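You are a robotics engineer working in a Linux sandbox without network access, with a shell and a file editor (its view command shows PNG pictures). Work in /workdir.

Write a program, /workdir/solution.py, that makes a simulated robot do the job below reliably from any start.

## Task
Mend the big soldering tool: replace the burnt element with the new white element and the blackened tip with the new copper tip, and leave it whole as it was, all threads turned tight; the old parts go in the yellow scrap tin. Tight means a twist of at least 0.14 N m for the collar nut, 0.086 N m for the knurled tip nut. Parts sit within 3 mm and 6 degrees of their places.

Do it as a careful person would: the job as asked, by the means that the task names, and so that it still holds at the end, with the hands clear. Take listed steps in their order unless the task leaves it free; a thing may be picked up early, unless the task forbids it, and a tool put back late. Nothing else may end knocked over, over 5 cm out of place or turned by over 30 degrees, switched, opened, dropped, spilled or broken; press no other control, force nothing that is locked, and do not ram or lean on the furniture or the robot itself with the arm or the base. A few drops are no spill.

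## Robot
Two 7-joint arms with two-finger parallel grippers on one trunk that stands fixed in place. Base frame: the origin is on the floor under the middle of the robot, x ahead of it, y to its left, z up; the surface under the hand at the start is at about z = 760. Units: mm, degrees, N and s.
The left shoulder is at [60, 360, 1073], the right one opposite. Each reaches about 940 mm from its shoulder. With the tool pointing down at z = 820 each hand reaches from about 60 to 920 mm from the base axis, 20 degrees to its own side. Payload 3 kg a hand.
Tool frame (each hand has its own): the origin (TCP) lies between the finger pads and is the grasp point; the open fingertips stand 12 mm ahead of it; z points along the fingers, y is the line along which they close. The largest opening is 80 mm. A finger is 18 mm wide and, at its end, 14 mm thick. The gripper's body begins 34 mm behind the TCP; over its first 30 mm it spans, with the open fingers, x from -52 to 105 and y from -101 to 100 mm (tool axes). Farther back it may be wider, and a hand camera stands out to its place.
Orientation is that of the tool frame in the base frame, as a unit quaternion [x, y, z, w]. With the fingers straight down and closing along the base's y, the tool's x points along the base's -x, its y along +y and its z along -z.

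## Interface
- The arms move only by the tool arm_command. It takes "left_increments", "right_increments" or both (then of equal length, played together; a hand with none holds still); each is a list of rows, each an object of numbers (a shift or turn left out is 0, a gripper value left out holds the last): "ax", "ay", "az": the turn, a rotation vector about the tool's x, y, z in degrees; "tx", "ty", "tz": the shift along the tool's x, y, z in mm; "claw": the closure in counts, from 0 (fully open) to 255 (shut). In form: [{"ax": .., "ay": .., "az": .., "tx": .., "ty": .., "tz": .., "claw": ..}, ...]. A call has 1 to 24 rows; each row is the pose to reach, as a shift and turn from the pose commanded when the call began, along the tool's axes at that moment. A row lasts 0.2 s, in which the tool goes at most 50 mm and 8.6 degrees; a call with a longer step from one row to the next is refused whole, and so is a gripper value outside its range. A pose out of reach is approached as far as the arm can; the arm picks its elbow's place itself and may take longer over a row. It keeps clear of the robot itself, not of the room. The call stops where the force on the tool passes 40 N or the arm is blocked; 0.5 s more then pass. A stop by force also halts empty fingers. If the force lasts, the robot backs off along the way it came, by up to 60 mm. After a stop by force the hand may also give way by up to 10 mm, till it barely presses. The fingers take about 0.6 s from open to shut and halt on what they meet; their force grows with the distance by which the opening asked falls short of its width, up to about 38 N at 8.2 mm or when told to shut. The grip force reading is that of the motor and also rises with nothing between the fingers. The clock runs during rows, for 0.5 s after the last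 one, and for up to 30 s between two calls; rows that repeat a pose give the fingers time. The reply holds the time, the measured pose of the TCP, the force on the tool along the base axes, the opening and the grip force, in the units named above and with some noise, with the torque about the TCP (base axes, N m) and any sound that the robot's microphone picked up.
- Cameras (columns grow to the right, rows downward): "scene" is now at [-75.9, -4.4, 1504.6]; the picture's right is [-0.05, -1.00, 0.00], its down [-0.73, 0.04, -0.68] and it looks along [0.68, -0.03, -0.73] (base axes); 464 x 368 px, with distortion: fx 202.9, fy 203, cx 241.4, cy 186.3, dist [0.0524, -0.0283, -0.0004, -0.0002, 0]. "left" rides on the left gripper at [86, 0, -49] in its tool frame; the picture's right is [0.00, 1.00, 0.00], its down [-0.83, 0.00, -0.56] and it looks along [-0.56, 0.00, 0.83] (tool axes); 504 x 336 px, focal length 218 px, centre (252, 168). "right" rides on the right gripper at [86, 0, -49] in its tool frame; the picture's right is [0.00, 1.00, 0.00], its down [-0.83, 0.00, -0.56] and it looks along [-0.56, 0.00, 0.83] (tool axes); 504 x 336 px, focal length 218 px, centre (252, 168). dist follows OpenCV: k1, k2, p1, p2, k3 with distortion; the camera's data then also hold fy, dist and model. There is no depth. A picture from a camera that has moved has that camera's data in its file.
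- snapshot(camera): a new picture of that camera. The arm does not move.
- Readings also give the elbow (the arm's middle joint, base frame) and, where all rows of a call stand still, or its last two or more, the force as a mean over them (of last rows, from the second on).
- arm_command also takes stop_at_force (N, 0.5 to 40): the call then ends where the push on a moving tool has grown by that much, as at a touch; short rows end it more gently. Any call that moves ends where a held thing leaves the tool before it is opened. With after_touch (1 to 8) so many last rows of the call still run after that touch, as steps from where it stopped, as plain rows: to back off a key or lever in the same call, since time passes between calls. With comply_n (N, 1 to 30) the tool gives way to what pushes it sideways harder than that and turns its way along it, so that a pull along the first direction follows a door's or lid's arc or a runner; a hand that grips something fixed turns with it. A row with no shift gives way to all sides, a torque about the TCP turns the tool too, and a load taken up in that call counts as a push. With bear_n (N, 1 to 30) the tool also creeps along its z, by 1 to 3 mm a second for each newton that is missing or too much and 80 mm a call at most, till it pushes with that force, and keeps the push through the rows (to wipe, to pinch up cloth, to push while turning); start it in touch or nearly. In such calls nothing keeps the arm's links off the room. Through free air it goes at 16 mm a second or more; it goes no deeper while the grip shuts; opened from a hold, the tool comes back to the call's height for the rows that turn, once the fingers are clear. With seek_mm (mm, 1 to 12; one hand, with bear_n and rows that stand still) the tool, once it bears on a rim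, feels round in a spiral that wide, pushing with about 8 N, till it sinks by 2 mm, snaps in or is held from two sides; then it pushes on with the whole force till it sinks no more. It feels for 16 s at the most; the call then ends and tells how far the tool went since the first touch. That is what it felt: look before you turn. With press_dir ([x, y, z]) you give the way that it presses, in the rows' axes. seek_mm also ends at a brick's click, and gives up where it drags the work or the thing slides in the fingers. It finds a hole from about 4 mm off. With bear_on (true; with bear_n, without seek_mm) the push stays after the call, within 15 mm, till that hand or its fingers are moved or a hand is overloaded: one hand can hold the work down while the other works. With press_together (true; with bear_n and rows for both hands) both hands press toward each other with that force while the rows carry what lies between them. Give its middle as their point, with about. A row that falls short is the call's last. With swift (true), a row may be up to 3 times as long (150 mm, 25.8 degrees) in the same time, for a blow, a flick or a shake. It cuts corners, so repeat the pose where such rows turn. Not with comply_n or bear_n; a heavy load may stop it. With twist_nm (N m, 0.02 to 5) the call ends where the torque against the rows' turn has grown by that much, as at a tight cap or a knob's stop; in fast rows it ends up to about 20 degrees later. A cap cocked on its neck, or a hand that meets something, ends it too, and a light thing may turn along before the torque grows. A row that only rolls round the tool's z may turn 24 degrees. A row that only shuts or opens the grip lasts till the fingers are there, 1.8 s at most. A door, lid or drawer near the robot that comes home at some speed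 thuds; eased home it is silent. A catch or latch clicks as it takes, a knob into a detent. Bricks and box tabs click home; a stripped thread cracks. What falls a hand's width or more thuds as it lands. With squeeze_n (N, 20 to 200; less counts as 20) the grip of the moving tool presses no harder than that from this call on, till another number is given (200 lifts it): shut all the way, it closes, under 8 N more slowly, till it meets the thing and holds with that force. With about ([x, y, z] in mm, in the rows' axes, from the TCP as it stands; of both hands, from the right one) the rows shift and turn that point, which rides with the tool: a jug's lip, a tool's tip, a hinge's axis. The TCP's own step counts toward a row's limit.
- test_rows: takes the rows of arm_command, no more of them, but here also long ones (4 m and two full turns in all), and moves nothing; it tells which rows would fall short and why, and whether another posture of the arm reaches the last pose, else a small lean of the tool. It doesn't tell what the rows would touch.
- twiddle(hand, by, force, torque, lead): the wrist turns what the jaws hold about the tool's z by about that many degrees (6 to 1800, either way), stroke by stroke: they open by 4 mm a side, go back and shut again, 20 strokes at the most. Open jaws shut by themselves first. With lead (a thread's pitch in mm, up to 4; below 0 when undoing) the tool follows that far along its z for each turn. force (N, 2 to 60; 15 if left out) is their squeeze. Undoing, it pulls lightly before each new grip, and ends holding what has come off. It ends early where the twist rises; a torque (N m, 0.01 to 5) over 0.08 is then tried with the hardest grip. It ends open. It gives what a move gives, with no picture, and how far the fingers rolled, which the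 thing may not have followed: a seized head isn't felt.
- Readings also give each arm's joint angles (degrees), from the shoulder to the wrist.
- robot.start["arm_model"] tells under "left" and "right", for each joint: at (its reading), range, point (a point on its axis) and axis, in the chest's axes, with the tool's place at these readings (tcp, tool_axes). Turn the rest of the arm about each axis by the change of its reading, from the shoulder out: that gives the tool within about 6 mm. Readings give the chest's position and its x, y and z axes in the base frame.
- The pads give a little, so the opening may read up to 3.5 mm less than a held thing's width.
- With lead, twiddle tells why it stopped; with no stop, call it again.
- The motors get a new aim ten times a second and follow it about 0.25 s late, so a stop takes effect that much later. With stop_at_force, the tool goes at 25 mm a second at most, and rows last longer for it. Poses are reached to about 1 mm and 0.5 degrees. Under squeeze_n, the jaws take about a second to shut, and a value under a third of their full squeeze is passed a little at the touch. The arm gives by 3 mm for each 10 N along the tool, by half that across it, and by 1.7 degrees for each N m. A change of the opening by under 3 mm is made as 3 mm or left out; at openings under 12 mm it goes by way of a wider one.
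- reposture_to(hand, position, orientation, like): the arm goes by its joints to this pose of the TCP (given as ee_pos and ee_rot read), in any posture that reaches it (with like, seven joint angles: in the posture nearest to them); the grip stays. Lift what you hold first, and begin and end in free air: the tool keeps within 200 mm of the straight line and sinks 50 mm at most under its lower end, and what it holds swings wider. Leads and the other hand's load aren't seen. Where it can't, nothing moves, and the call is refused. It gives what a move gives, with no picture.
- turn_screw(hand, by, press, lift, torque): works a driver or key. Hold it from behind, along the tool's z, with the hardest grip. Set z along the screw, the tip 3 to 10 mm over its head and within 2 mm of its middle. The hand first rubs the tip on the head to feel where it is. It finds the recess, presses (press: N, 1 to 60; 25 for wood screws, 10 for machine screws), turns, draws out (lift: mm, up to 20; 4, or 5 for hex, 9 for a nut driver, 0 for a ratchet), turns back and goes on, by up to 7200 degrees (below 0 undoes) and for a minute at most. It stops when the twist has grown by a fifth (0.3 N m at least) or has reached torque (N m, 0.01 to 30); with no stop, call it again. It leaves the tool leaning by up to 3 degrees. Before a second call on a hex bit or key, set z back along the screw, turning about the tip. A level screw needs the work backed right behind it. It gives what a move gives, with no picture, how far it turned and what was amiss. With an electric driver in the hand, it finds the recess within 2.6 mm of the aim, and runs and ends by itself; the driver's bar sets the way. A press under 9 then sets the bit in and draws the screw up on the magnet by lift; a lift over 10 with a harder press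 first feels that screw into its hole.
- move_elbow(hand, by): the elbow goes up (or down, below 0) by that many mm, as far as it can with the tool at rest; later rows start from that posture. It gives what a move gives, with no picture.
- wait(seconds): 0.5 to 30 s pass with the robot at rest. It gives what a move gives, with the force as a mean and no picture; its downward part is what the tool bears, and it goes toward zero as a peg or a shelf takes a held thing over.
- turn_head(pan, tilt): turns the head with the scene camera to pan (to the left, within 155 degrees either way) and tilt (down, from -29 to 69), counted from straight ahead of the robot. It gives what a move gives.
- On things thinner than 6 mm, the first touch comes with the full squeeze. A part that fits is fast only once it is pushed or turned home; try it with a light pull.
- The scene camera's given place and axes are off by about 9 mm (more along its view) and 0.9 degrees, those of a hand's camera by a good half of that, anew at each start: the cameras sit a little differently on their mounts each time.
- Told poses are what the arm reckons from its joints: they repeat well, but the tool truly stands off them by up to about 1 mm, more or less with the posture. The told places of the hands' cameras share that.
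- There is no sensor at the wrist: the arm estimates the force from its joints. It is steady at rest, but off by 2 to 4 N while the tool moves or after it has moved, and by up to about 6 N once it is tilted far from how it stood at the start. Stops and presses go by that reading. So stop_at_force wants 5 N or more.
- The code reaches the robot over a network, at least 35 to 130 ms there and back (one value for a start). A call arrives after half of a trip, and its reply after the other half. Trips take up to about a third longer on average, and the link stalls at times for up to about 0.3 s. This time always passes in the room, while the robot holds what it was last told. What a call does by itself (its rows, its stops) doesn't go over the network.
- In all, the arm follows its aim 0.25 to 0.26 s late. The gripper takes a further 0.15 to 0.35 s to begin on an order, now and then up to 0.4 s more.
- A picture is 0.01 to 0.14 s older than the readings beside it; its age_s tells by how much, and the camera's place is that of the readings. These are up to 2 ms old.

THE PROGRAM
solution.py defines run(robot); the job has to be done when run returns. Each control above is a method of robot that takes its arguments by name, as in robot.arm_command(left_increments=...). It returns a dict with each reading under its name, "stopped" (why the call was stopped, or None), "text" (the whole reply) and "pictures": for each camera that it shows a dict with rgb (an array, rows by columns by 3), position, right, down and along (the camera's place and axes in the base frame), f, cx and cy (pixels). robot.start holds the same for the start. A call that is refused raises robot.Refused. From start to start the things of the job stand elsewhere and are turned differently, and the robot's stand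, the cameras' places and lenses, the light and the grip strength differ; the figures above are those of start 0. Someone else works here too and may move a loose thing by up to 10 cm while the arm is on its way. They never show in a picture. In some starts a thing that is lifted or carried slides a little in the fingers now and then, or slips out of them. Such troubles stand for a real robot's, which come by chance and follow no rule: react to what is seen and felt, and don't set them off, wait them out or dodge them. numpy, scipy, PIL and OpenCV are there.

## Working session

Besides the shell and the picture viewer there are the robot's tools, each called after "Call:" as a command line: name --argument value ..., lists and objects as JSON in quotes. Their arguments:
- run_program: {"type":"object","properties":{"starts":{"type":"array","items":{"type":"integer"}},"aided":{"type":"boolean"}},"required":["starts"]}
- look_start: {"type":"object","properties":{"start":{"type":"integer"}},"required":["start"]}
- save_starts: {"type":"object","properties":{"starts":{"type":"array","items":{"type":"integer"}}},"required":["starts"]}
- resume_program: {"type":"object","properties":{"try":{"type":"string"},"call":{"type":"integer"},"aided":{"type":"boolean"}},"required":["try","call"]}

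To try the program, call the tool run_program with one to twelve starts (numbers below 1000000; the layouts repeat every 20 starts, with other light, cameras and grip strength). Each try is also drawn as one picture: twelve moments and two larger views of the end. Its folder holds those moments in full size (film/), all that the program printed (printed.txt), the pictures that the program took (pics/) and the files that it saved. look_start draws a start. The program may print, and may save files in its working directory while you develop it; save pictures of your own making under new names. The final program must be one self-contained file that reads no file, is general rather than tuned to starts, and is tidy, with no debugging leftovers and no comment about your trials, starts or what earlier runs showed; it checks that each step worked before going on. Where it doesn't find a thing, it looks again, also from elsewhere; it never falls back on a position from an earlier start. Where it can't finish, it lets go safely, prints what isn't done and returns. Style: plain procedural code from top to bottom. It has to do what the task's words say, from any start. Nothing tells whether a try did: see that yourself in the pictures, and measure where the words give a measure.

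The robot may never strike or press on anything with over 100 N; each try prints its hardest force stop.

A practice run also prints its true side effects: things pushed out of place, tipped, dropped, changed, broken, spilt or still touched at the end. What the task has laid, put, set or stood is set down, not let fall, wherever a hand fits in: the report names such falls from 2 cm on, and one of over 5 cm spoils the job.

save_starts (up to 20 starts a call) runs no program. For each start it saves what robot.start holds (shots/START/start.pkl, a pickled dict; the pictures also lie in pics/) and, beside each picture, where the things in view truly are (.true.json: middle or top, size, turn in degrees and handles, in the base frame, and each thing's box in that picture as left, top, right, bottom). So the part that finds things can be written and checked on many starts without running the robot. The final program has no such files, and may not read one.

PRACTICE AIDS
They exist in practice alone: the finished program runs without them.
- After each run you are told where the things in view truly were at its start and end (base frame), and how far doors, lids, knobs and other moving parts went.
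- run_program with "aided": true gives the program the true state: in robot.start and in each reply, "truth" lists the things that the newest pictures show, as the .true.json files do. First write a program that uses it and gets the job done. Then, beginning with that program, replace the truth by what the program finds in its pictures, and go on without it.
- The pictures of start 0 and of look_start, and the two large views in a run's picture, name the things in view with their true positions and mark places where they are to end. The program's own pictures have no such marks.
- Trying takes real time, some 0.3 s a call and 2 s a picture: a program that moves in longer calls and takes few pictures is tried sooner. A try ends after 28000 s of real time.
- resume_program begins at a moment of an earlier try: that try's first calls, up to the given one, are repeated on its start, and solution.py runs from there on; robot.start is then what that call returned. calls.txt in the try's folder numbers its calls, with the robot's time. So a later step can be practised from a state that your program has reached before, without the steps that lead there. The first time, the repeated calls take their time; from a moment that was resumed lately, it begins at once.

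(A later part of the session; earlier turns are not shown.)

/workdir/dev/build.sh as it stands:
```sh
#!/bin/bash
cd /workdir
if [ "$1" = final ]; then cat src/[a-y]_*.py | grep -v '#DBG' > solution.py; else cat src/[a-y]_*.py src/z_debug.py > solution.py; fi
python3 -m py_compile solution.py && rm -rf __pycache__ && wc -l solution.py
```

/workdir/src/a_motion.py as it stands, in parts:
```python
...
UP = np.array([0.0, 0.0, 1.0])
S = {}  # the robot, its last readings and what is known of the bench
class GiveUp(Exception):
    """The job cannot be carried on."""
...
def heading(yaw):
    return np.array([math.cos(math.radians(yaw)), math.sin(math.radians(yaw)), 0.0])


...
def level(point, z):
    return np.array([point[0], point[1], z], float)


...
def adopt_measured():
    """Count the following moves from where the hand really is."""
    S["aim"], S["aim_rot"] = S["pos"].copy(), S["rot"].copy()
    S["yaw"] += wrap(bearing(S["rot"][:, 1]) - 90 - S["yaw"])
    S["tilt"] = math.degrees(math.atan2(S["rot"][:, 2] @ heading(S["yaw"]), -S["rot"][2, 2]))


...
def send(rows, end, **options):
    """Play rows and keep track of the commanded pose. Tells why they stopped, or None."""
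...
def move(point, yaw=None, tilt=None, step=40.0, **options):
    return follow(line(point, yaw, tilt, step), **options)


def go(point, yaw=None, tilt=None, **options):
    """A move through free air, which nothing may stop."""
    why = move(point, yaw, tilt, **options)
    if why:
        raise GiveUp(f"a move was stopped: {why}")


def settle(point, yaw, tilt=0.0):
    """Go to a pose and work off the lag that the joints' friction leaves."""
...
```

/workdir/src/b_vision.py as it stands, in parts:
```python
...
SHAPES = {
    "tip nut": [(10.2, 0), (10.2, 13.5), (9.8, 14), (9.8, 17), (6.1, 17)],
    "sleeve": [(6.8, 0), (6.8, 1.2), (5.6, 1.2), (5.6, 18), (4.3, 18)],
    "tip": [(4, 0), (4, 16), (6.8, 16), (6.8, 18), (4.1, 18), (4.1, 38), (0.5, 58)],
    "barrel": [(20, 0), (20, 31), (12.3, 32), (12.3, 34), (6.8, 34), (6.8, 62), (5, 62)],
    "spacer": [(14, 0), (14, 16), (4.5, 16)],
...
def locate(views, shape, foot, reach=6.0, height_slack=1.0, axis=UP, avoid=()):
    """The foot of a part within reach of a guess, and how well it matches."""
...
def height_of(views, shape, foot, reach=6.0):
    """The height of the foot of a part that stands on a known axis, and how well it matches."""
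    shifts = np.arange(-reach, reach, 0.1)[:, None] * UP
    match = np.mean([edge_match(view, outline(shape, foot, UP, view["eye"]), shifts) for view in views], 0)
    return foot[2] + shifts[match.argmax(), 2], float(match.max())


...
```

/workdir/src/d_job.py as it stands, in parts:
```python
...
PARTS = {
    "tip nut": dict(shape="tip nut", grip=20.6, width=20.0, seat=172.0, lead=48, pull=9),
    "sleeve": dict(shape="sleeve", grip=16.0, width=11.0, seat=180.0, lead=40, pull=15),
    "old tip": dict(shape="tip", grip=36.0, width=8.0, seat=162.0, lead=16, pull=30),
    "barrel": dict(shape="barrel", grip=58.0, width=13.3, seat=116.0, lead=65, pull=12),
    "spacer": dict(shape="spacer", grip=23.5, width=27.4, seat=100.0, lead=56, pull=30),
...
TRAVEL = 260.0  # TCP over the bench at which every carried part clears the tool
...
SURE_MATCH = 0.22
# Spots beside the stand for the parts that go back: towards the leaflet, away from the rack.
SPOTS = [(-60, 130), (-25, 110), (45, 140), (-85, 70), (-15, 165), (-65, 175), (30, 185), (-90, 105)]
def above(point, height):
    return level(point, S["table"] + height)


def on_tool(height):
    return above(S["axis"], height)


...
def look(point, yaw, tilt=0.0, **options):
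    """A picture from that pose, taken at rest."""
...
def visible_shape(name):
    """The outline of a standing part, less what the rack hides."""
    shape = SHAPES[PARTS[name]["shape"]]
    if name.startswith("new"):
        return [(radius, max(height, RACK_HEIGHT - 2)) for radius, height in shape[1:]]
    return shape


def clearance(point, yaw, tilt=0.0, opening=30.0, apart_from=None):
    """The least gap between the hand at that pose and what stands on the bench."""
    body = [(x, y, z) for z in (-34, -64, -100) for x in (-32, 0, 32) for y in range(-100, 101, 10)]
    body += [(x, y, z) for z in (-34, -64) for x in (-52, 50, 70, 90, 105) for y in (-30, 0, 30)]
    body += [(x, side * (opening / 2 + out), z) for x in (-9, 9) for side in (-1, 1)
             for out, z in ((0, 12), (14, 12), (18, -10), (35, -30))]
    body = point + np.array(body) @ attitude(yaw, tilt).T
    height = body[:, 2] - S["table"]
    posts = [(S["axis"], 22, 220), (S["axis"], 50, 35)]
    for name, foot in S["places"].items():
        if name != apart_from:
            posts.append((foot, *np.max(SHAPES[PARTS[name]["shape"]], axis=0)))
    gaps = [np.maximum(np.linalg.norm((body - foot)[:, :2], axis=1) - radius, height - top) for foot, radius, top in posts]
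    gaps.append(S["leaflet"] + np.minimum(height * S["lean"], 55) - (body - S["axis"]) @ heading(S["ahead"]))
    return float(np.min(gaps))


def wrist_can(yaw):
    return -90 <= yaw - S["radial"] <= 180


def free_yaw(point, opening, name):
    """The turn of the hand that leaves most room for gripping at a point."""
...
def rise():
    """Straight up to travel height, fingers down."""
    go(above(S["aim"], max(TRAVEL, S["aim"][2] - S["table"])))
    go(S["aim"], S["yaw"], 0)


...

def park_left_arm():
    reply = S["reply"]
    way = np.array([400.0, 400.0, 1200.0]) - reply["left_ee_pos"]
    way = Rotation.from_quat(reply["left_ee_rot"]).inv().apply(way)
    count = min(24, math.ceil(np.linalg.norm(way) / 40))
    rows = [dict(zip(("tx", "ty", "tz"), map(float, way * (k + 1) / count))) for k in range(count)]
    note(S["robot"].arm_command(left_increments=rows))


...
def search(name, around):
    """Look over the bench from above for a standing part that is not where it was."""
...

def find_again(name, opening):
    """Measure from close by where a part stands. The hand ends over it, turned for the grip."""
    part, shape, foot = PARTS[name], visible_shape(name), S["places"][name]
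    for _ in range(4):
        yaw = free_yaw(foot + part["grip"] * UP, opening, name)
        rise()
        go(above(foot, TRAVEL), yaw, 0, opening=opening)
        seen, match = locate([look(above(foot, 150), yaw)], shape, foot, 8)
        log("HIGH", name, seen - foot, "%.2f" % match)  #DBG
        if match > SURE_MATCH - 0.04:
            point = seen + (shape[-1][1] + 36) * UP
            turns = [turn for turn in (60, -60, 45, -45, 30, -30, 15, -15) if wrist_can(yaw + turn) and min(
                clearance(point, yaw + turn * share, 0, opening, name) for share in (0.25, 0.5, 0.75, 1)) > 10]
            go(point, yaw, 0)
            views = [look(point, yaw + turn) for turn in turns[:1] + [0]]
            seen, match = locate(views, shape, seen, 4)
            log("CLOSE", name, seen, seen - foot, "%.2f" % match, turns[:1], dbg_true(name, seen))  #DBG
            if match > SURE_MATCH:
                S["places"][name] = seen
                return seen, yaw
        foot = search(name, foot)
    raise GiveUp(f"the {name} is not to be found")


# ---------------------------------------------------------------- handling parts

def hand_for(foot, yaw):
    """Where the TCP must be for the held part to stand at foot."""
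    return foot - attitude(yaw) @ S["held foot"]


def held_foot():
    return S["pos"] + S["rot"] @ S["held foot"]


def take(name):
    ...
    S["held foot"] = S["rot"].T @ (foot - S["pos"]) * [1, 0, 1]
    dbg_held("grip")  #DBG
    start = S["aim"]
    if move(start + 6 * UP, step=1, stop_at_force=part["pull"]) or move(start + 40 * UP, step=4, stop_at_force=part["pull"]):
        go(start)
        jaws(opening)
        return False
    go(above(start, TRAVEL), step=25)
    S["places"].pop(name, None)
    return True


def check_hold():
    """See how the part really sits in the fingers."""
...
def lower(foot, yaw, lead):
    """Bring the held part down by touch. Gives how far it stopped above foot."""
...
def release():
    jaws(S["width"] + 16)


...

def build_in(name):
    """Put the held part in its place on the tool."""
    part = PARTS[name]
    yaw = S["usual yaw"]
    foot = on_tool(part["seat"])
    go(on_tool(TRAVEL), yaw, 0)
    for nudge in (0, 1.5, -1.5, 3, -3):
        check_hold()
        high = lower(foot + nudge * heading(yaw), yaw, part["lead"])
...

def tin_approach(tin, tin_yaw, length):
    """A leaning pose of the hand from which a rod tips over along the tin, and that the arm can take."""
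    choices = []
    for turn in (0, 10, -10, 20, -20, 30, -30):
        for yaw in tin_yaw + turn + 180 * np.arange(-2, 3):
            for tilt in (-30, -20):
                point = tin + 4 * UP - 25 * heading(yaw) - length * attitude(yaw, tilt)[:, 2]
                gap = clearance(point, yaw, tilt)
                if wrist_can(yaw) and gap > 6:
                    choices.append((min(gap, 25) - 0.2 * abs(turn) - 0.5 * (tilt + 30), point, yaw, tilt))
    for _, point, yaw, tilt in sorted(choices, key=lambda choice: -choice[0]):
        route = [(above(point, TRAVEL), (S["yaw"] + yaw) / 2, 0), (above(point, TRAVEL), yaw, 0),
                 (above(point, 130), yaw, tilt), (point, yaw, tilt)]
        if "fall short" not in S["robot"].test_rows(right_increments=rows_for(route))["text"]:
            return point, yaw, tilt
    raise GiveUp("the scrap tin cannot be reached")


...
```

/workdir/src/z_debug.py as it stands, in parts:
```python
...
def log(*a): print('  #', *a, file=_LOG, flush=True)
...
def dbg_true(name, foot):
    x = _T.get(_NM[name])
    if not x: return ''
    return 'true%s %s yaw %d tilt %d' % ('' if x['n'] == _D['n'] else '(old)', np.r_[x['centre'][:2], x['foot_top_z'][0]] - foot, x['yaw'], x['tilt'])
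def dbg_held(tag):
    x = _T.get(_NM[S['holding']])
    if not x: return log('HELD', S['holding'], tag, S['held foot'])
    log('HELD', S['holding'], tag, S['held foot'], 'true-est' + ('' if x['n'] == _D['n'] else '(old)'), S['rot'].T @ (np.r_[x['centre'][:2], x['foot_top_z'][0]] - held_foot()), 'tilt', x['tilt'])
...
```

```bash
cd /workdir && grep '^  #' runs/024_start22/log.txt | grep -v TIGHTEN | sed 's/  */ /g; s/array//g' | cut -c1-200; grep TIGHTEN runs/024_start22/log.txt | tail -6
```

```text
 # STEP find the tool and the parts
 # SURVEY [-3.6 -1.1 -3.1 -0.4 -0.2 -0. ] table 760.2 axis [449.1 -50. 849.7] 0.37 nut 928.4297880200161 ahead 0.2 leaflet 106.9 120 {'new tip': ([477.1, 88. , 760.2]), 'new element': ([479. , 50. , 7
 # STEP take off the tip nut
 # HELD tip nut grip [ 0.5 0. 20.9] true-est [-1.3 0.5 0.2] tilt 0
 # HOLD tip nut [ 0.1 0.8 -0.1] 0.44
 # HELD tip nut look [ 0.5 0. 20.9] true-est [-0.9 0.6 0.1] tilt 0
 # HELD tip nut down 0.3 [ 0.5 0. 20.9] true-est [-1. 0.2 0.5] tilt 1
 # STEP take off the sleeve
 # HELD sleeve grip [ 0.3 0. 15.7] true-est [-1.3 0.7 0.2] tilt 0
 # HOLD sleeve [-1.2 0.6 1. ] 0.45
 # HELD sleeve look [ 0.3 0. 15.7] true-est [-1.5 -0.3 0.2] tilt 0
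 # HELD sleeve down -0.0 [ 0.3 0. 15.7] true-est [-0.3 0.3 0.2] tilt 0
 # STEP scrap the blackened tip
 # HELD old tip grip [ 0.2 0. 35.8] true-est [-1.3 0.3 0.2] tilt 0
 # TIN [407.1 144. 760.2] 84 0.92
 # TIN2 [ 0. -2. 0.] 84 0.58 84 -30
 # TIN3 [-0.2 0.7 2. ] (([405.1, 142. , 760.2]), 88, 0.35601475834846497) [407.1 142. 760.2]
 # STEP undo the collar nut
 # COLLAR 89.2 0.35 true [ 0.9 0. -0.2] yaw -90 tilt 0
 # UNDONE 1349.9999999999998
 # STEP lift off barrel, shield and collar
 # HELD barrel grip [ 0.4 0. 57.5] true-est [0.1 0.7 0.2] tilt 0
 # HOLD barrel [0.2 1.1 0.5] 0.39
 # HELD barrel look [ 0.4 0. 57.5] true-est [-0.5 0.6 0.3] tilt 0
 # HELD barrel down 0.3 [ 0.4 0. 57.5] true-est [-0.7 0.9 0.5] tilt 0
 # STEP take off the spacer
 # HELD spacer grip [-0.4 0. 23.9] true-est [-0.5 0.9 0.2] tilt 0
 # HOLD spacer [ 1.8 0.7 -0.4] 0.45
 # HELD spacer look [-0.4 0. 23.9] true-est [ 0.1 -0.1 0.7] tilt 0
 # HELD spacer down -0.1 [-0.4 0. 23.9] true-est [-0.8 0.2 0.1] tilt 0
 # STEP scrap the burnt element
 # HELD old element grip [-0.5 -0. 54.4] true-est [-1.3 -0. 0.2] tilt 1
 # TIN [407.1 144. 760.2] 84 0.82
 # TIN2 [ 0. -2. 0.] 84 0.51 84 -30
 # TIN3 [-0.8 0.5 3.9] (([409.1, 142. , 760.2]), 84, 0.40246662497520447) [407.1 142. 760.2]
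 # STEP fit the white element
 # HIGH new element [0. 0.9 0.1] 0.41
 # CLOSE new element [478.7 51. 760.2] [-0.3 1. -0.3] 0.45 [15] true [ 1.3 -1. -0.2] yaw 90 tilt 0
 # HELD new element grip [-1.4 0. 55.4] true-est [1. 0.5 0.2] tilt 1
 # HOLD new element [ 2.4 0.7 -0.7] 0.26
 # HELD new element look [-1.4 0. 55.4] true-est [ 2.2 0.2 -0.4] tilt 0
 # HELD new element down 9.8 [-1.4 0. 55.4] true-est [2.7 0.6 0. ] tilt 0
 # CAUGHT new element 9.8
 # CAUGHT new element 8.1
 # HOLD new element [4.3 0.6 1.2] 0.24
 # HELD new element look [-1.4 0. 55.4] true-est [ 8.4 -0.2 -2.8] tilt 15
 # HELD new element down 6.0 [-1.4 0. 55.4] true-est [ 9.1 0.9 -3.8] tilt 15
 # CAUGHT new element 6.0
 # HELD new element pushed [-1.4 0. 55.4] true-est [11.3 1.1 -6.7] tilt 27
 # BUILT new element (np.float64(856.1297880200161), 0.02284007892012596) true [-79.1 -14. -94.2] yaw -63 tilt 94
 # STEP put back the spacer
 # HIGH spacer [-1.4 0.1 0.5] 0.38
 # CLOSE spacer [ 363.8 -119.4 759.9] [-0.7 0.3 -0.3] 0.37 [45] true [1.2 0.4 0.1] yaw -75 tilt 0
 # HELD spacer grip [-0.1 0. 23.2] true-est [-0.4 0.2 -0.1] tilt 0
 # HOLD spacer [ 0.3 0.7 -0.2] 0.48
 # HELD spacer look [-0.1 0. 23.2] true-est [-0.4 0.3 0.4] tilt 0
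 # HELD spacer down -0.2 [-0.1 0. 23.2] true-est [-0.9 1.1 0. ] tilt 0
 # BUILT spacer (np.float64(860.2297880200161), 0.4194037914276123) true [ 0.9 1. -0.2] yaw -74 tilt 0
 # STEP put back barrel, shield and collar
 # HIGH barrel [-2.7 0. 0.2] 0.44
 # CLOSE barrel [ 492.8 -188.6 759.5] [-1.1 0.5 -0.7] 0.45 [60] true [1.2 0.6 0.5] yaw -76 tilt 0
 # HELD barrel grip [ 0.5 -0. 58.7] true-est [-1. 1. -0.5] tilt 1
 # HOLD barrel [-0.8 1.1 -0.2] 0.36
 # HELD barrel look [ 0.5 -0. 58.7] true-est [-0.5 0.2 -0.5] tilt 1
 # HELD barrel down -1.1 [ 0.5 -0. 58.7] true-est [-0.4 -0. -0.9] tilt 0
 # BUILT barrel (np.float64(875.8297880200162), 0.3039349615573883) true [ 0.9 1. -0.2] yaw -77 tilt 0
 # STEP tighten the collar nut
 # COLLAR 99.1 0.23 true [0.9 0. 6.8] yaw 163 tilt 0
 # COLLAR 88.5 0.26 true [ 0.9 0. -0.2] yaw -13 tilt 0
 # STEP fit the copper tip
 # HIGH new tip [ 2.3 2.3 -0.3] 0.44
 # CLOSE new tip [479.2 90.1 760.6] [2.1 2.1 0.4] 0.39 [60] true [ 0.8 -0.1 0.4] yaw 90 tilt 0
 # HELD new tip grip [ 0.5 -0. 35.3] true-est [-0.4 0.7 -0.4] tilt 1
 # HOLD new tip [-4.1 1.1 2.9] 0.40
 # HELD new tip look [ 0.5 -0. 35.3] true-est [-1.7 0.6 -0.7] tilt 1
 # HELD new tip down -0.6 [ 0.5 -0. 35.3] true-est [-1.2 0.5 -0.4] tilt 1
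 # BUILT new tip (np.float64(921.4297880200161), 0.35830312967300415) true [ 0.9 0. -0.2] yaw 89 tilt 0
 # STEP put back the sleeve
 # HIGH sleeve [-1.3 0.8 0.4] 0.42
 # CLOSE sleeve [ 424.5 -159.6 760. ] [-0.4 0.8 -0.2] 0.45 [60] true [ 0.5 0.6 -0. ] yaw -76 tilt 0
 # HELD sleeve grip [-0.1 -0. 16. ] true-est [-1.3 0.6 0. ] tilt 0
 # HOLD sleeve [0.5 1.1 0.2] 0.45
 # HELD sleeve look [-0.1 -0. 16. ] true-est [-0.5 0.9 0.3] tilt 0
 # HELD sleeve down -0.5 [-0.1 -0. 16. ] true-est [-0.8 0.9 -0.3] tilt 1
 # BUILT sleeve (np.float64(938.2297880200161), 0.2176242172718048) true [-0.1 1. -0.2] yaw -77 tilt 0
 # STEP put back the tip nut
 # HIGH tip nut [-0.2 0.1 -0.1] 0.53
 # CLOSE tip nut [ 389.2 -180. 760. ] [-0.1 -0.2 -0.2] 0.48 [60] true [ 0.8 -0. -0. ] yaw 90 tilt 0
 # HELD tip nut grip [-0.2 0. 20.1] true-est [-0.4 0.9 0. ] tilt 1
 # HOLD tip nut [-0.3 0.6 0.2] 0.46
 # HELD tip nut look [-0.2 0. 20.1] true-est [-0.9 0.7 0.1] tilt 1
 # HELD tip nut down -0.4 [-0.2 0. 20.1] true-est [-0.3 0.2 -0.2] tilt 1
 # BUILT tip nut (np.float64(931.1297880200161), 0.189459890127182) true [-0.1 1. -0.2] yaw 89 tilt 0
 # STEP tighten the tip nut
 # NUT -0.7 0.29 true [ 0.9 1. -0.2] yaw 93 tilt 0
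  # TIGHTEN 630.0 0 [0.23, 0.1, 0.06] true [0.9 0.  1.8] yaw -110 tilt 0
  # TIGHTEN 540.0 0 [0.09, -0.18, -0.21] true [0.9 0.  0.8] yaw 160 tilt 0
  # TIGHTEN 450.0 0 [0.09, -0.04, -0.16] true [0.9 0.  0.8] yaw 69 tilt 0
  # TIGHTEN 360.0 0 [0.16, -0.02, 0.24] true [ 0.9  0.  -0.2] yaw -18 tilt 0
  # TIGHTEN 319.3800143983192 1 [0.04, 0.01, 0.26] true [ 0.9  0.  -0.2] yaw -17 tilt 0
  # TIGHTEN 305.02179472693416 2 [0.23, 0.08, 0.02] true [ 0.9  0.  -0.2] yaw -13 tilt 0
```

```bash
cd /workdir && awk '/STEP fit the white/,/STEP put back the spacer/' runs/024_start22/log.txt | cut -c1-190 | sed -n '8,75p'; grep '^  #' runs/024_start21/log.txt | grep -v "TIGHTEN\|STEP\|HIGH" | sed 's/  */ /g; s/array//g; s/np.float64//' | awk '/TIN3/{n++} n>=2' | cut -c1-130
```

```text
336 find_again<take<transfer p 477.3,51.3,862.5 y110 t0 e -1.7,0.4,-0.1 er 0.3,-0,0.2 F -0.6,0.8,1.6 M 0.03,0.02,0.12 w 24.5 g 0.0
337 look<find_again<take p 478.7,51.2,863 y125 t0 e -0.3,0.3,0.4 er 0.1,-0.1,0.1 F -0.8,0.2,2.1 M -0.05,-0.09,-0.13 w 24.5 g 0.1
338 snap right look<find_again<take
339 look<find_again<take p 478.7,51.1,862.9 y110 t0 e -0.3,0.2,0.3 er 0.3,-0,0.2 F 0.6,0.1,1.5 M 0.03,0.01,-0.02 w 24.5 g 0.0
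340 snap right look<find_again<take
  # CLOSE new element [478.7  51.  760.2] [-0.3  1.  -0.3] 0.45 [15] true [ 1.3 -1.  -0.2] yaw 90 tilt 0
341 settle<take<transfer p 478.2,51.5,836.7 y110 t0 e -0.5,0.5,-0.5 er 0.3,-0,0.3 F 0.3,-0.1,0.8 M 0.09,0,0.01 w 24.5 g 0.1
342 settle<take<transfer p 478.3,51,837.1 y110 t0 e -0.4,0,-0.1 er -0.3,-0.1,-0.2 F 0.4,0.2,1.4 M 0.19,0.04,-0.09 w 24.5 g 0.0
343 take<transfer<run p 478.6,50.2,815.3 y110 t0 e -0.1,-0.8,0.1 er -0.3,-0.1,-0.2 F -0.5,0.1,1.8 M 0.09,-0.1,0.07 w 24.5 g 0.1 stop_at_force=8
344 jaws<take<transfer p 479.4,50.1,815.6 y110 t0 e 0.7,-0.9,0.4 er -0.3,-0.2,-0.2 F 2.3,0.5,1.9 M 0.04,-0.14,0.03 w 8.3 g 27.3
      T white:479,50,760-826/90/1
  # HELD new element grip [-1.4  0.  55.4] true-est [1.  0.5 0.2] tilt 1
345 take<transfer<run p 479,51.5,822.1 y110 t0 e 0.3,0.5,0.9 er -0.3,-0.1,-0.2 F 1.1,0.8,1.2 M 0.07,-0.03,0.02 w 8.3 g 27.3 stop_at_force=38
      T white:479,51,767-833/90/1
346 take<transfer<run p 478.5,50.6,855.4 y110 t0 e -0.2,-0.4,0.2 er -0.3,-0.1,-0.2 F 1.1,1,-0.1 M -0.08,0.1,-0.22 w 8.3 g 27.6 stop_at_force=38
      T white:479,50,800-866/90/1
347 take<transfer<run p 478.2,51.1,1021.1 y110 t0 e -0.5,0.1,0.9 er -0.3,-0.1,-0.2 F 0.1,0.2,1.4 M 0.13,0.01,-0.13 w 8.3 g 27.2
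      T white:478,51,966-1032/90/0
348 build_in<transfer<run p 448.7,-50.1,1020.8 y35 t0 e -0.4,-0.1,0.6 er -0.1,0.1,-0.1 F 0.5,0.5,0.5 M 0.1,0.11,-0.17 w 8.3 g 27.1
      T white:448,-51,965-1031/15/0
349 look<check_hold<build_in p 448.8,-49.6,1021 y35 t0 e -0.3,0.4,0.8 er -0.1,0.1,-0 F 0.3,0.3,0.5 M 0.08,0.09,-0.15 w 8.3 g 27.2
      T white:448,-50,966-1032/15/0
350 snap right look<check_hold<build_in
  # HOLD new element [ 2.4  0.7 -0.7] 0.26
  # HELD new element look [-1.4  0.  55.4] true-est [ 2.2  0.2 -0.4] tilt 0
351 lower<build_in<transfer p 447.8,-50.7,1021 y35 t0 e -0.1,0.1,0.8 er -0.1,0.1,0.1 F 0.6,0.8,0.8 M 0.01,0.03,-0.14 w 8.3 g 26.8
      T white:447,-51,965-1032/15/0
352 lower<build_in<transfer p 446.7,-50.3,936.6 y35 t0 e -1.2,0.5,1 er -0.2,-0.1,0.1 F -0.3,0.8,0.9 M 0.18,-0.03,-0.02 w 8.3 g 27.3
      T white:446,-51,881-947/15/0
353 settle<lower<build_in p 448.9,-50.7,922.8 y35 t0 e 1,0.1,-0.8 er 0.3,0.2,-0 F -0.2,0.4,0.9 M -0.03,-0.11,-0.14 w 8.3 g 27.0
      T white:447,-51,867-934/15/0
354 settle<lower<build_in p 447.6,-51.3,924.1 y35 t0 e -0.3,-0.5,0.5 er -0.3,0,-0 F -0.8,-0.3,1 M 0.18,-0.07,-0.1 w 8.3 g 27.3
      T white:447,-52,869-935/15/0
355 settle<lower<build_in p 448.7,-50.5,924 y35 t0 e 0.8,0.3,0.4 er -0.3,0,-0 F -1.5,-0.3,1.3 M 0.16,-0.06,0.01 w 8.3 g 27.4
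      T white:447,-51,869-935/15/0
356 settle<lower<build_in p 447.4,-50.7,922.9 y35 t0 e -0.5,0.1,-0.7 er 0.2,-0.3,-0 F -1,-0.4,1.2 M 0.11,-0.06,0.03 w 8.3 g 26.7
      T white:446,-51,868-934/15/0
357 lower<build_in<transfer p 448,-51,915.4 y35 t0 e 0.1,-0.2,0 er 0.2,-0.4,-0 F -1.1,0.1,1.5 M 0.03,-0.03,-0.02 w 8.3 g 26.9 stop_at_force=6
     | stopped in row 10 (right hand): the force on the tool changed by as much as was asked; the commanded pose now 
      T white:447,-51,860-926/15/0
  # HELD new element down 9.8 [-1.4  0.  55.4] true-est [2.7 0.6 0. ] tilt 0
  # CAUGHT new element 9.8
358 build_in<transfer<run p 450.4,-49.8,913.5 y35 t0 e 2.5,1,4 er 0.3,-0,1 F -0.6,1,8.6 M -0.03,0.29,-0.06 w 8.3 g 27.7 bear_n=8 seek_mm=3
     | the right tool went since the first touch: [2.4, 1.2, -1.8]
      T white:446,-52,859-927/20/7
359 build_in<transfer<run p 450.3,-50.8,913.7 y36 t0 e -0.1,-1,0 er 0.2,-0.5,-1.1 F -0.1,0.6,2.1 M -0.04,0.09,-0.01 w 8.3 g 27.2 stop_at_force=5
     | stopped in row 3 (right hand): the force on the tool changed by as much as was asked; the commanded pose now l
      T white:446,-53,859-927/19/7
  # CAUGHT new element 8.1
360 build_in<transfer<run p 447.9,-51.3,911.8 y35 t0 e -2.5,-1.5,3.5 er -0.4,-0.4,-0.1 F 3.7,-0.7,7.4 M -0.13,0,0.19 w 8.0 g 26.8 bear_n=8 seek_mm=3
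     | the right tool went since the first touch: [-2.3, -0.3, -1.8]
      T white:442,-55,860-927/36/14
361 build_in<transfer<run p 447,-50.7,911.7 y36 t0 e -0.9,0.6,0 er 0.3,0,-0.8 F 0.3,1.3,0.8 M -0.06,0.08,-0.01 w 8.0 g 26.7 stop_at_force=5
     | stopped in row 3 (right hand): the force on the tool changed by as much as was asked; the commanded pose now l
      T white:441,-55,860-927/35/14
362 rise<build_in<transfer p 446.2,-51.2,1020.7 y36 t0 e -1.7,0.1,0.5 er 0.6,0.1,-0.8 F 0.8,1.4,0.5 M -0.1,0.21,-0.06 w 8.0 g 27.7
      T white:440,-55,968-1036/35/14
363 rise<build_in<transfer p 445.8,-50.9,1020.3 y36 t0 e -2.1,0.4,0.1 er 0.2,0.4,-0.7 F 0.2,1.5,1.2 M -0.08,0.09,0 w 8.0 g 26.8
      T white:439,-55,968-1036/35/15
364 look<check_hold<build_in p 446,-51,1020.5 y36 t0 e -1.9,0.3,0.3 er 0.2,0.4,-0.8 F 0.4,1.6,1.2 M -0.08,0.12,0 w 8.0 g 27.6
      T white:440,-55,968-1036/35/15
365 snap right look<check_hold<build_in
  # HOLD new element [4.3 0.6 1.2] 0.24
  # HELD new element look [-1.4  0.  55.4] true-est [ 8.4 -0.2 -2.8] tilt 15
366 lower<build_in<transfer p 447.2,-49.7,1020.4 y35 t0 e -2,0.3,0.2 er 0.2,0.4,-0.9 F 0.1,1.2,1 M -0.04,0.05,0.01 w 8.0 g 27.2
      T white:441,-53,968-1036/34/15
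367 lower<build_in<transfer p 447.1,-49.2,935.8 y35 t0 e -2.1,0.8,0.2 er 0.2,0.4,-0.8 F -0.6,0.1,0.7 M 0.05,-0.03,0.07 w 8.0 g 27.0
      T white:440,-53,884-951/34/15
 # TIN3 [0.5 0.2 3. ] (([548.5, 70.2, 759.4]), 176, 0.4106568992137909) [548.5 72.2 759.4]
 # CLOSE new element [587.3 -18.7 758.3] [ 0.8 1.8 -1. ] 0.38 [15] true [-0.3 -2.3 1.7] yaw 45 tilt 0
 # HELD new element grip [-0.5 -0. 55. ] true-est [ 2.7 0.2 -1.7] tilt 0
 # HOLD new element [ 1.1 0.6 -0.6] 0.29
 # HELD new element look [-0.5 -0. 55. ] true-est [ 2.4 -0.2 -1.2] tilt 0
 # HELD new element down 8.9 [-0.5 -0. 55. ] true-est [ 2.5 0. -1.7] tilt 0
 # CAUGHT new element 8.9
 # HELD new element pushed [-0.5 -0. 55. ] true-est [ 3.3 -0.6 -1.7] tilt 0
 # BUILT new element ((847.4978716676405), 0.18817751109600067) true [ 0.5 -1.2 0.6] yaw -31 tilt 0
 # CLOSE spacer [384.3 -58.7 759.8] [-0.2 0.8 0.4] 0.38 [45] true [ 0.7 -1.3 0.2] yaw -125 tilt 0
 # HELD spacer grip [ 0.1 0. 24.2] true-est [-0.9 -0.6 -0.2] tilt 0
 # HOLD spacer [ 0.8 0.4 -0.7] 0.52
 # HELD spacer look [ 0.1 0. 24.2] true-est [-0.6 -0.8 -0.5] tilt 0
 # HELD spacer down 0.3 [ 0.1 0. 24.2] true-est [-0.4 0.1 -0.3] tilt 0
 # BUILT spacer ((859.5978716676404), 0.24269872903823853) true [ 0.5 -0.2 0.6] yaw -118 tilt 0
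 # CLOSE barrel [ 428.3 -199.4 759.1] [ 0.5 -0.3 -0.3] 0.47 [60] true [-0.3 -0.6 0.9] yaw -110 tilt 0
 # HELD barrel grip [-0.4 0. 58.1] true-est [ 0.2 -0.6 -0.9] tilt 0
 # HOLD barrel [-1. 0.4 -0.3] 0.42
 # HELD barrel look [-0.4 0. 58.1] true-est [-0.1 -0.8 -0.6] tilt 0
 # HELD barrel down -0.6 [-0.4 0. 58.1] true-est [-0.6 -0.7 -1.2] tilt 0
 # BUILT barrel ((875.0978716676404), 0.37947502732276917) true [ 0.5 -1.2 0.6] yaw -111 tilt 0
 # COLLAR 99.2 0.28 true [ 0.5 -1.2 7.6] yaw 68 tilt 0
 # COLLAR 89.6 0.31 true [ 0.5 -1.2 0.6] yaw -110 tilt 0
 # CLOSE new tip [614.7 7.8 760.5] [ 2.2 -0.4 1.1] 0.38 [60] true [ 0.3 -0.8 0.5] yaw 45 tilt 0
 # HELD new tip grip [ 0.7 0. 36.1] true-est [-0.4 -0.5 -0.5] tilt 0
 # HOLD new tip [-3.7 0.8 3.3] 0.41
 # HELD new tip look [ 0.7 0. 36.1] true-est [-0.4 -0.6 -0.1] tilt 0
 # HELD new tip down -0.0 [ 0.7 0. 36.1] true-est [-0.9 -0.2 -0.6] tilt 0
 # BUILT new tip ((920.7978716676405), 0.33856678009033203) true [ 0.5 -0.2 0.6] yaw 46 tilt 0
 # CLOSE sleeve [ 400.2 -128.8 759.2] [ 0.9 0.4 -0.2] 0.45 [60] true [-0.2 -0.2 0.8] yaw -116 tilt 0
 # HELD sleeve grip [ 0.3 0. 16. ] true-est [-0.8 0.4 -0.8] tilt 0
 # HOLD sleeve [ 0.4 0.5 -0.1] 0.39
 # HELD sleeve look [ 0.3 0. 16. ] true-est [ 0. -0.2 -0.2] tilt 0
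 # HELD sleeve down -0.4 [ 0.3 0. 16. ] true-est [-0.3 -0.8 -1. ] tilt 0
 # BUILT sleeve ((938.5978716676404), 0.2641650438308716) true [-0.5 -0.2 0.6] yaw -119 tilt 0
 # CLOSE tip nut [ 361.3 -119.5 759. ] [ 0.8 0.4 -0.4] 0.47 [60] true [-0.3 -0.5 1. ] yaw 50 tilt 0
 # HELD tip nut grip [ 0.3 0. 20.4] true-est [ 0.2 -0.4 -1. ] tilt 1
 # HOLD tip nut [-0.7 0.5 -0.3] 0.42
 # HELD tip nut look [ 0.3 0. 20.4] true-est [-0.6 -0.2 -1.1] tilt 1
 # HELD tip nut down 11.0 [ 0.3 0. 20.4] true-est [-0.8 0. -0.6] tilt 1
 # CAUGHT tip nut 11.0
 # BUILT tip nut ((929.6978716676405), 0.27050158381462097) true [ 0.5 -0.2 0.6] yaw 52 tilt 0
 # NUT 0.7 0.28 true [ 0.5 -0.2 0.6] yaw 50 tilt 0
```

```bash
cd /workdir && python3 - <<'E'
import re,glob,numpy as np
for f in sorted(glob.glob('runs/02[012]*/log.txt')):
    g=None;o=[]
    for l in open(f):
        m=re.match(r'\s+INHAND (\S+) (\S+) \[(.*)\] tilt (\d+) w (\S+)',l)
        if not m: continue
        d=np.array(m[3].split(),float);t=int(m[4])
        if m[2]=='grip': g=d; done=False; continue
        if g is not None and not done and (np.abs(d-g).max()>1.6 or 3<=t<25): o.append('%s/%s%s t%d'%(m[1][:14],m[2],np.round(d-g,1),t)); done=True
    print(f[5:16],*o)
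E
grep -B7 -A3 "left the tool" runs/020_start0/log.txt runs/021_start0/log.txt | cut -c1-170 | grep -v "      T" | sed 's/runs.//; s/log.txt//' | head -40
```

```text
020_start0/
020_start1/
020_start10
020_start11
020_start3/
020_start4/
020_start5/
020_start7/
021_start0/ knurled_tip_nu/caught[ 1.6  1.8 13.7] t0
021_start1/ steel_barrel/lift[-0.8 -0.6 68.5] t0 steel_barrel/lift[-0.3  0.8 71.1] t0
021_start10
021_start11
021_start3/ blackened_tip/carry[ 0.2  0.4 -0.3] t22
021_start4/ blackened_tip/carry[-1.9 -1.9 -0.6] t30 burnt_element/carry[-2.7 -1.3 -0.6] t30
021_start5/
021_start7/
022_start0/
022_start1/
022_start13
022_start2/
022_start26
022_start3/
022_start39
022_start8/
021_start0/-   INHAND knurled_tip_nut carry [-0.9  0.2 12.2] tilt 0 w 19.3
021_start0/-95 put<job<run p 431.4,-190.4,794.8 y-10 t0 e -0.2,0.1,0.2 er 0.1,0.1,0.2 F 0.7,-0.4,0.3 M 0.15,0.08,-0.05 w 19.3 g 0.0 stop_at_force=6
021_start0/-96 snap right 
021_start0/-97 put<job<run p 432.3,-190.8,793.8 y-10 t-0 e 0,0,0 er 0,0,0 F -0.1,-0.7,-0.3 M 0.03,-0.07,-0.03 w 0.0 g 26.9 stop_at_force=6
021_start0/:     | stopped in row 1 (right hand): the held thing left the tool; the commanded pose is now the measured one
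021_start0/-   INHAND knurled_tip_nut caught [ 1.5  1.5 25.8] tilt 0 w 0.0
021_start0/-   CAUGHT knurled tip nut dz 13.2
```

```bash
cd /workdir && python3 - <<'E'
p='/workdir/src/d_job.py'; s=open(p).read()
a=s.index('def find_again'); b=s.index('# ---------------------------------------------------------------- handling parts')
s=s[:a]+'''def crosswise_pose(foot, yaw, opening, name):
    """The lowest pose over a part from which the hand can look across its gripping turn and swing back."""
    for height in (112, 140, 170, 200, 230):
        for turn in (90, -90, 70, -70):
            sweep = [clearance(above(foot, height), yaw + turn * share, 0, opening, name) for share in np.linspace(0, 1, 7)]
            if wrist_can(yaw + turn) and min(sweep) > 10:
                return above(foot, height), yaw + turn
    return above(foot, TRAVEL), yaw + (90 if wrist_can(yaw + 90) else -90)


def find_again(name, opening):
    """Measure from two sides where a part stands. The hand ends over it, turned for the grip."""
    part, shape, foot = PARTS[name], visible_shape(name), S["places"][name]
    for _ in range(4):
        yaw = free_yaw(foot + part["grip"] * UP, opening, name)
        point, across = crosswise_pose(foot, yaw, opening, name)
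        rise()
        go(above(foot, TRAVEL), across, 0, opening=opening)
        views = [look(point, across)]
        seen, match = locate(views, shape, foot, 8)
        log("HIGH", name, seen - foot, "%.2f" % match, point[2], across, yaw)  #DBG
        if match > SURE_MATCH - 0.04:
            go(point, yaw, 0)
            views.append(look(level(seen, foot[2] + shape[-1][1] + 36), yaw))
            seen, match = locate(views, shape, level(seen, foot[2]), 4)
            log("CLOSE", name, seen, seen - foot, "%.2f" % match, dbg_true(name, seen))  #DBG
            if match > SURE_MATCH:
                S["places"][name] = seen
                return seen, yaw
        foot = search(name, foot)
    raise GiveUp(f"the {name} is not to be found")


'''+s[b:]
s=s.replace('''    posts = [(S["axis"], 22, 220), (S["axis"], 50, 35)]
    for name, foot in S["places"].items():
        if name != apart_from:
            posts.append((foot, *np.max(SHAPES[PARTS[name]["shape"]], axis=0)))
''','''    posts = [(S["axis"], 22, 130), (S["axis"], 50, 35)]
    for name, foot in [(name, on_tool(PARTS[name]["seat"])) for name in S["built in"]] + list(S["places"].items()):
        radius, length = np.max(SHAPES[PARTS[name]["shape"]], axis=0)
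        if name != apart_from:
            posts.append((foot, radius, foot[2] - S["table"] + length))
''')
s=s.replace('''    S["places"].pop(name, None)
    return True''','''    S["places"].pop(name, None)
    S["built in"].discard(name)
    return True''')
s=s.replace('''    park_left_arm()
    middle''','''    S["built in"] = {name for name in PARTS if not name.startswith("new")}
    park_left_arm()
    middle''')
a=s.index('def build_in'); b=s.index('def tin_approach')
s=s[:a]+'''def feel_in(name, yaw):
    """Lower the held part onto its seat, feeling for the way where it catches. Tells whether it got there."""
    foot = on_tool(PARTS[name]["seat"])
    high = lower(foot, yaw, PARTS[name]["lead"])
    for forward, aside in NUDGES:
        if high < 3:
            return True
        log("CAUGHT", name, "%.1f" % high)  #DBG
        if PARTS[name]["lead"] > 30 and name != "barrel":
            send([{}, {}], (S["aim"], S["aim_rot"], yaw, 0), bear_n=8, seek_mm=3)
            adopt_measured()
        if held_foot()[2] - foot[2] > high - 3:
            point = hand_for(foot + forward * heading(yaw) + aside * heading(yaw + 90), yaw)
            go(S["aim"] + 5 * UP, step=2.5)
            settle(level(point, S["aim"][2]), yaw)
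        move(level(S["aim"], hand_for(foot, yaw)[2] - 6), step=1, stop_at_force=5)
        high = held_foot()[2] - foot[2]
        dbg_held("again %.1f" % high)  #DBG
    return high < 3


def build_in(name):
    """Put the held part in its place on the tool."""
    part = PARTS[name]
    yaw = S["usual yaw"]
    foot = on_tool(part["seat"])
    go(on_tool(TRAVEL), yaw, 0)
    check_hold()
    if not feel_in(name, yaw):
        raise GiveUp(f"the {name} does not go into its place")
    if name == "new element":
        move(S["aim"] - 10 * UP, step=0.6, stop_at_force=26)
        dbg_held("pushed")  #DBG
        go(S["aim"] + 5 * UP, step=2)
    release()
    S["built in"].add(name)
    view = look(on_tool(part["seat"] + SHAPES[part["shape"]][-1][1] + 45), yaw)
    log("BUILT", name, "%.1f %.2f" % tuple(np.array(height_of([view], SHAPES[part["shape"]], foot)) - [foot[2], 0]), dbg_true(name, foot))  #DBG


'''+s[b:]
s=s.replace('''# Spots beside''','''# Offsets tried in turn where a part catches: along the pads, across them.
NUDGES = [(1, 0), (-1, 0), (0, 1), (0, -1), (2.2, 0), (-2.2, 0), (1.2, 1.2), (-1.2, -1.2), (1.2, -1.2), (-1.2, 1.2),
          (3.5, 0), (-3.5, 0)]
# Spots beside''')
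open(p,'w').write(s)
E
dev/build.sh
```

```text
1089 solution.py
```

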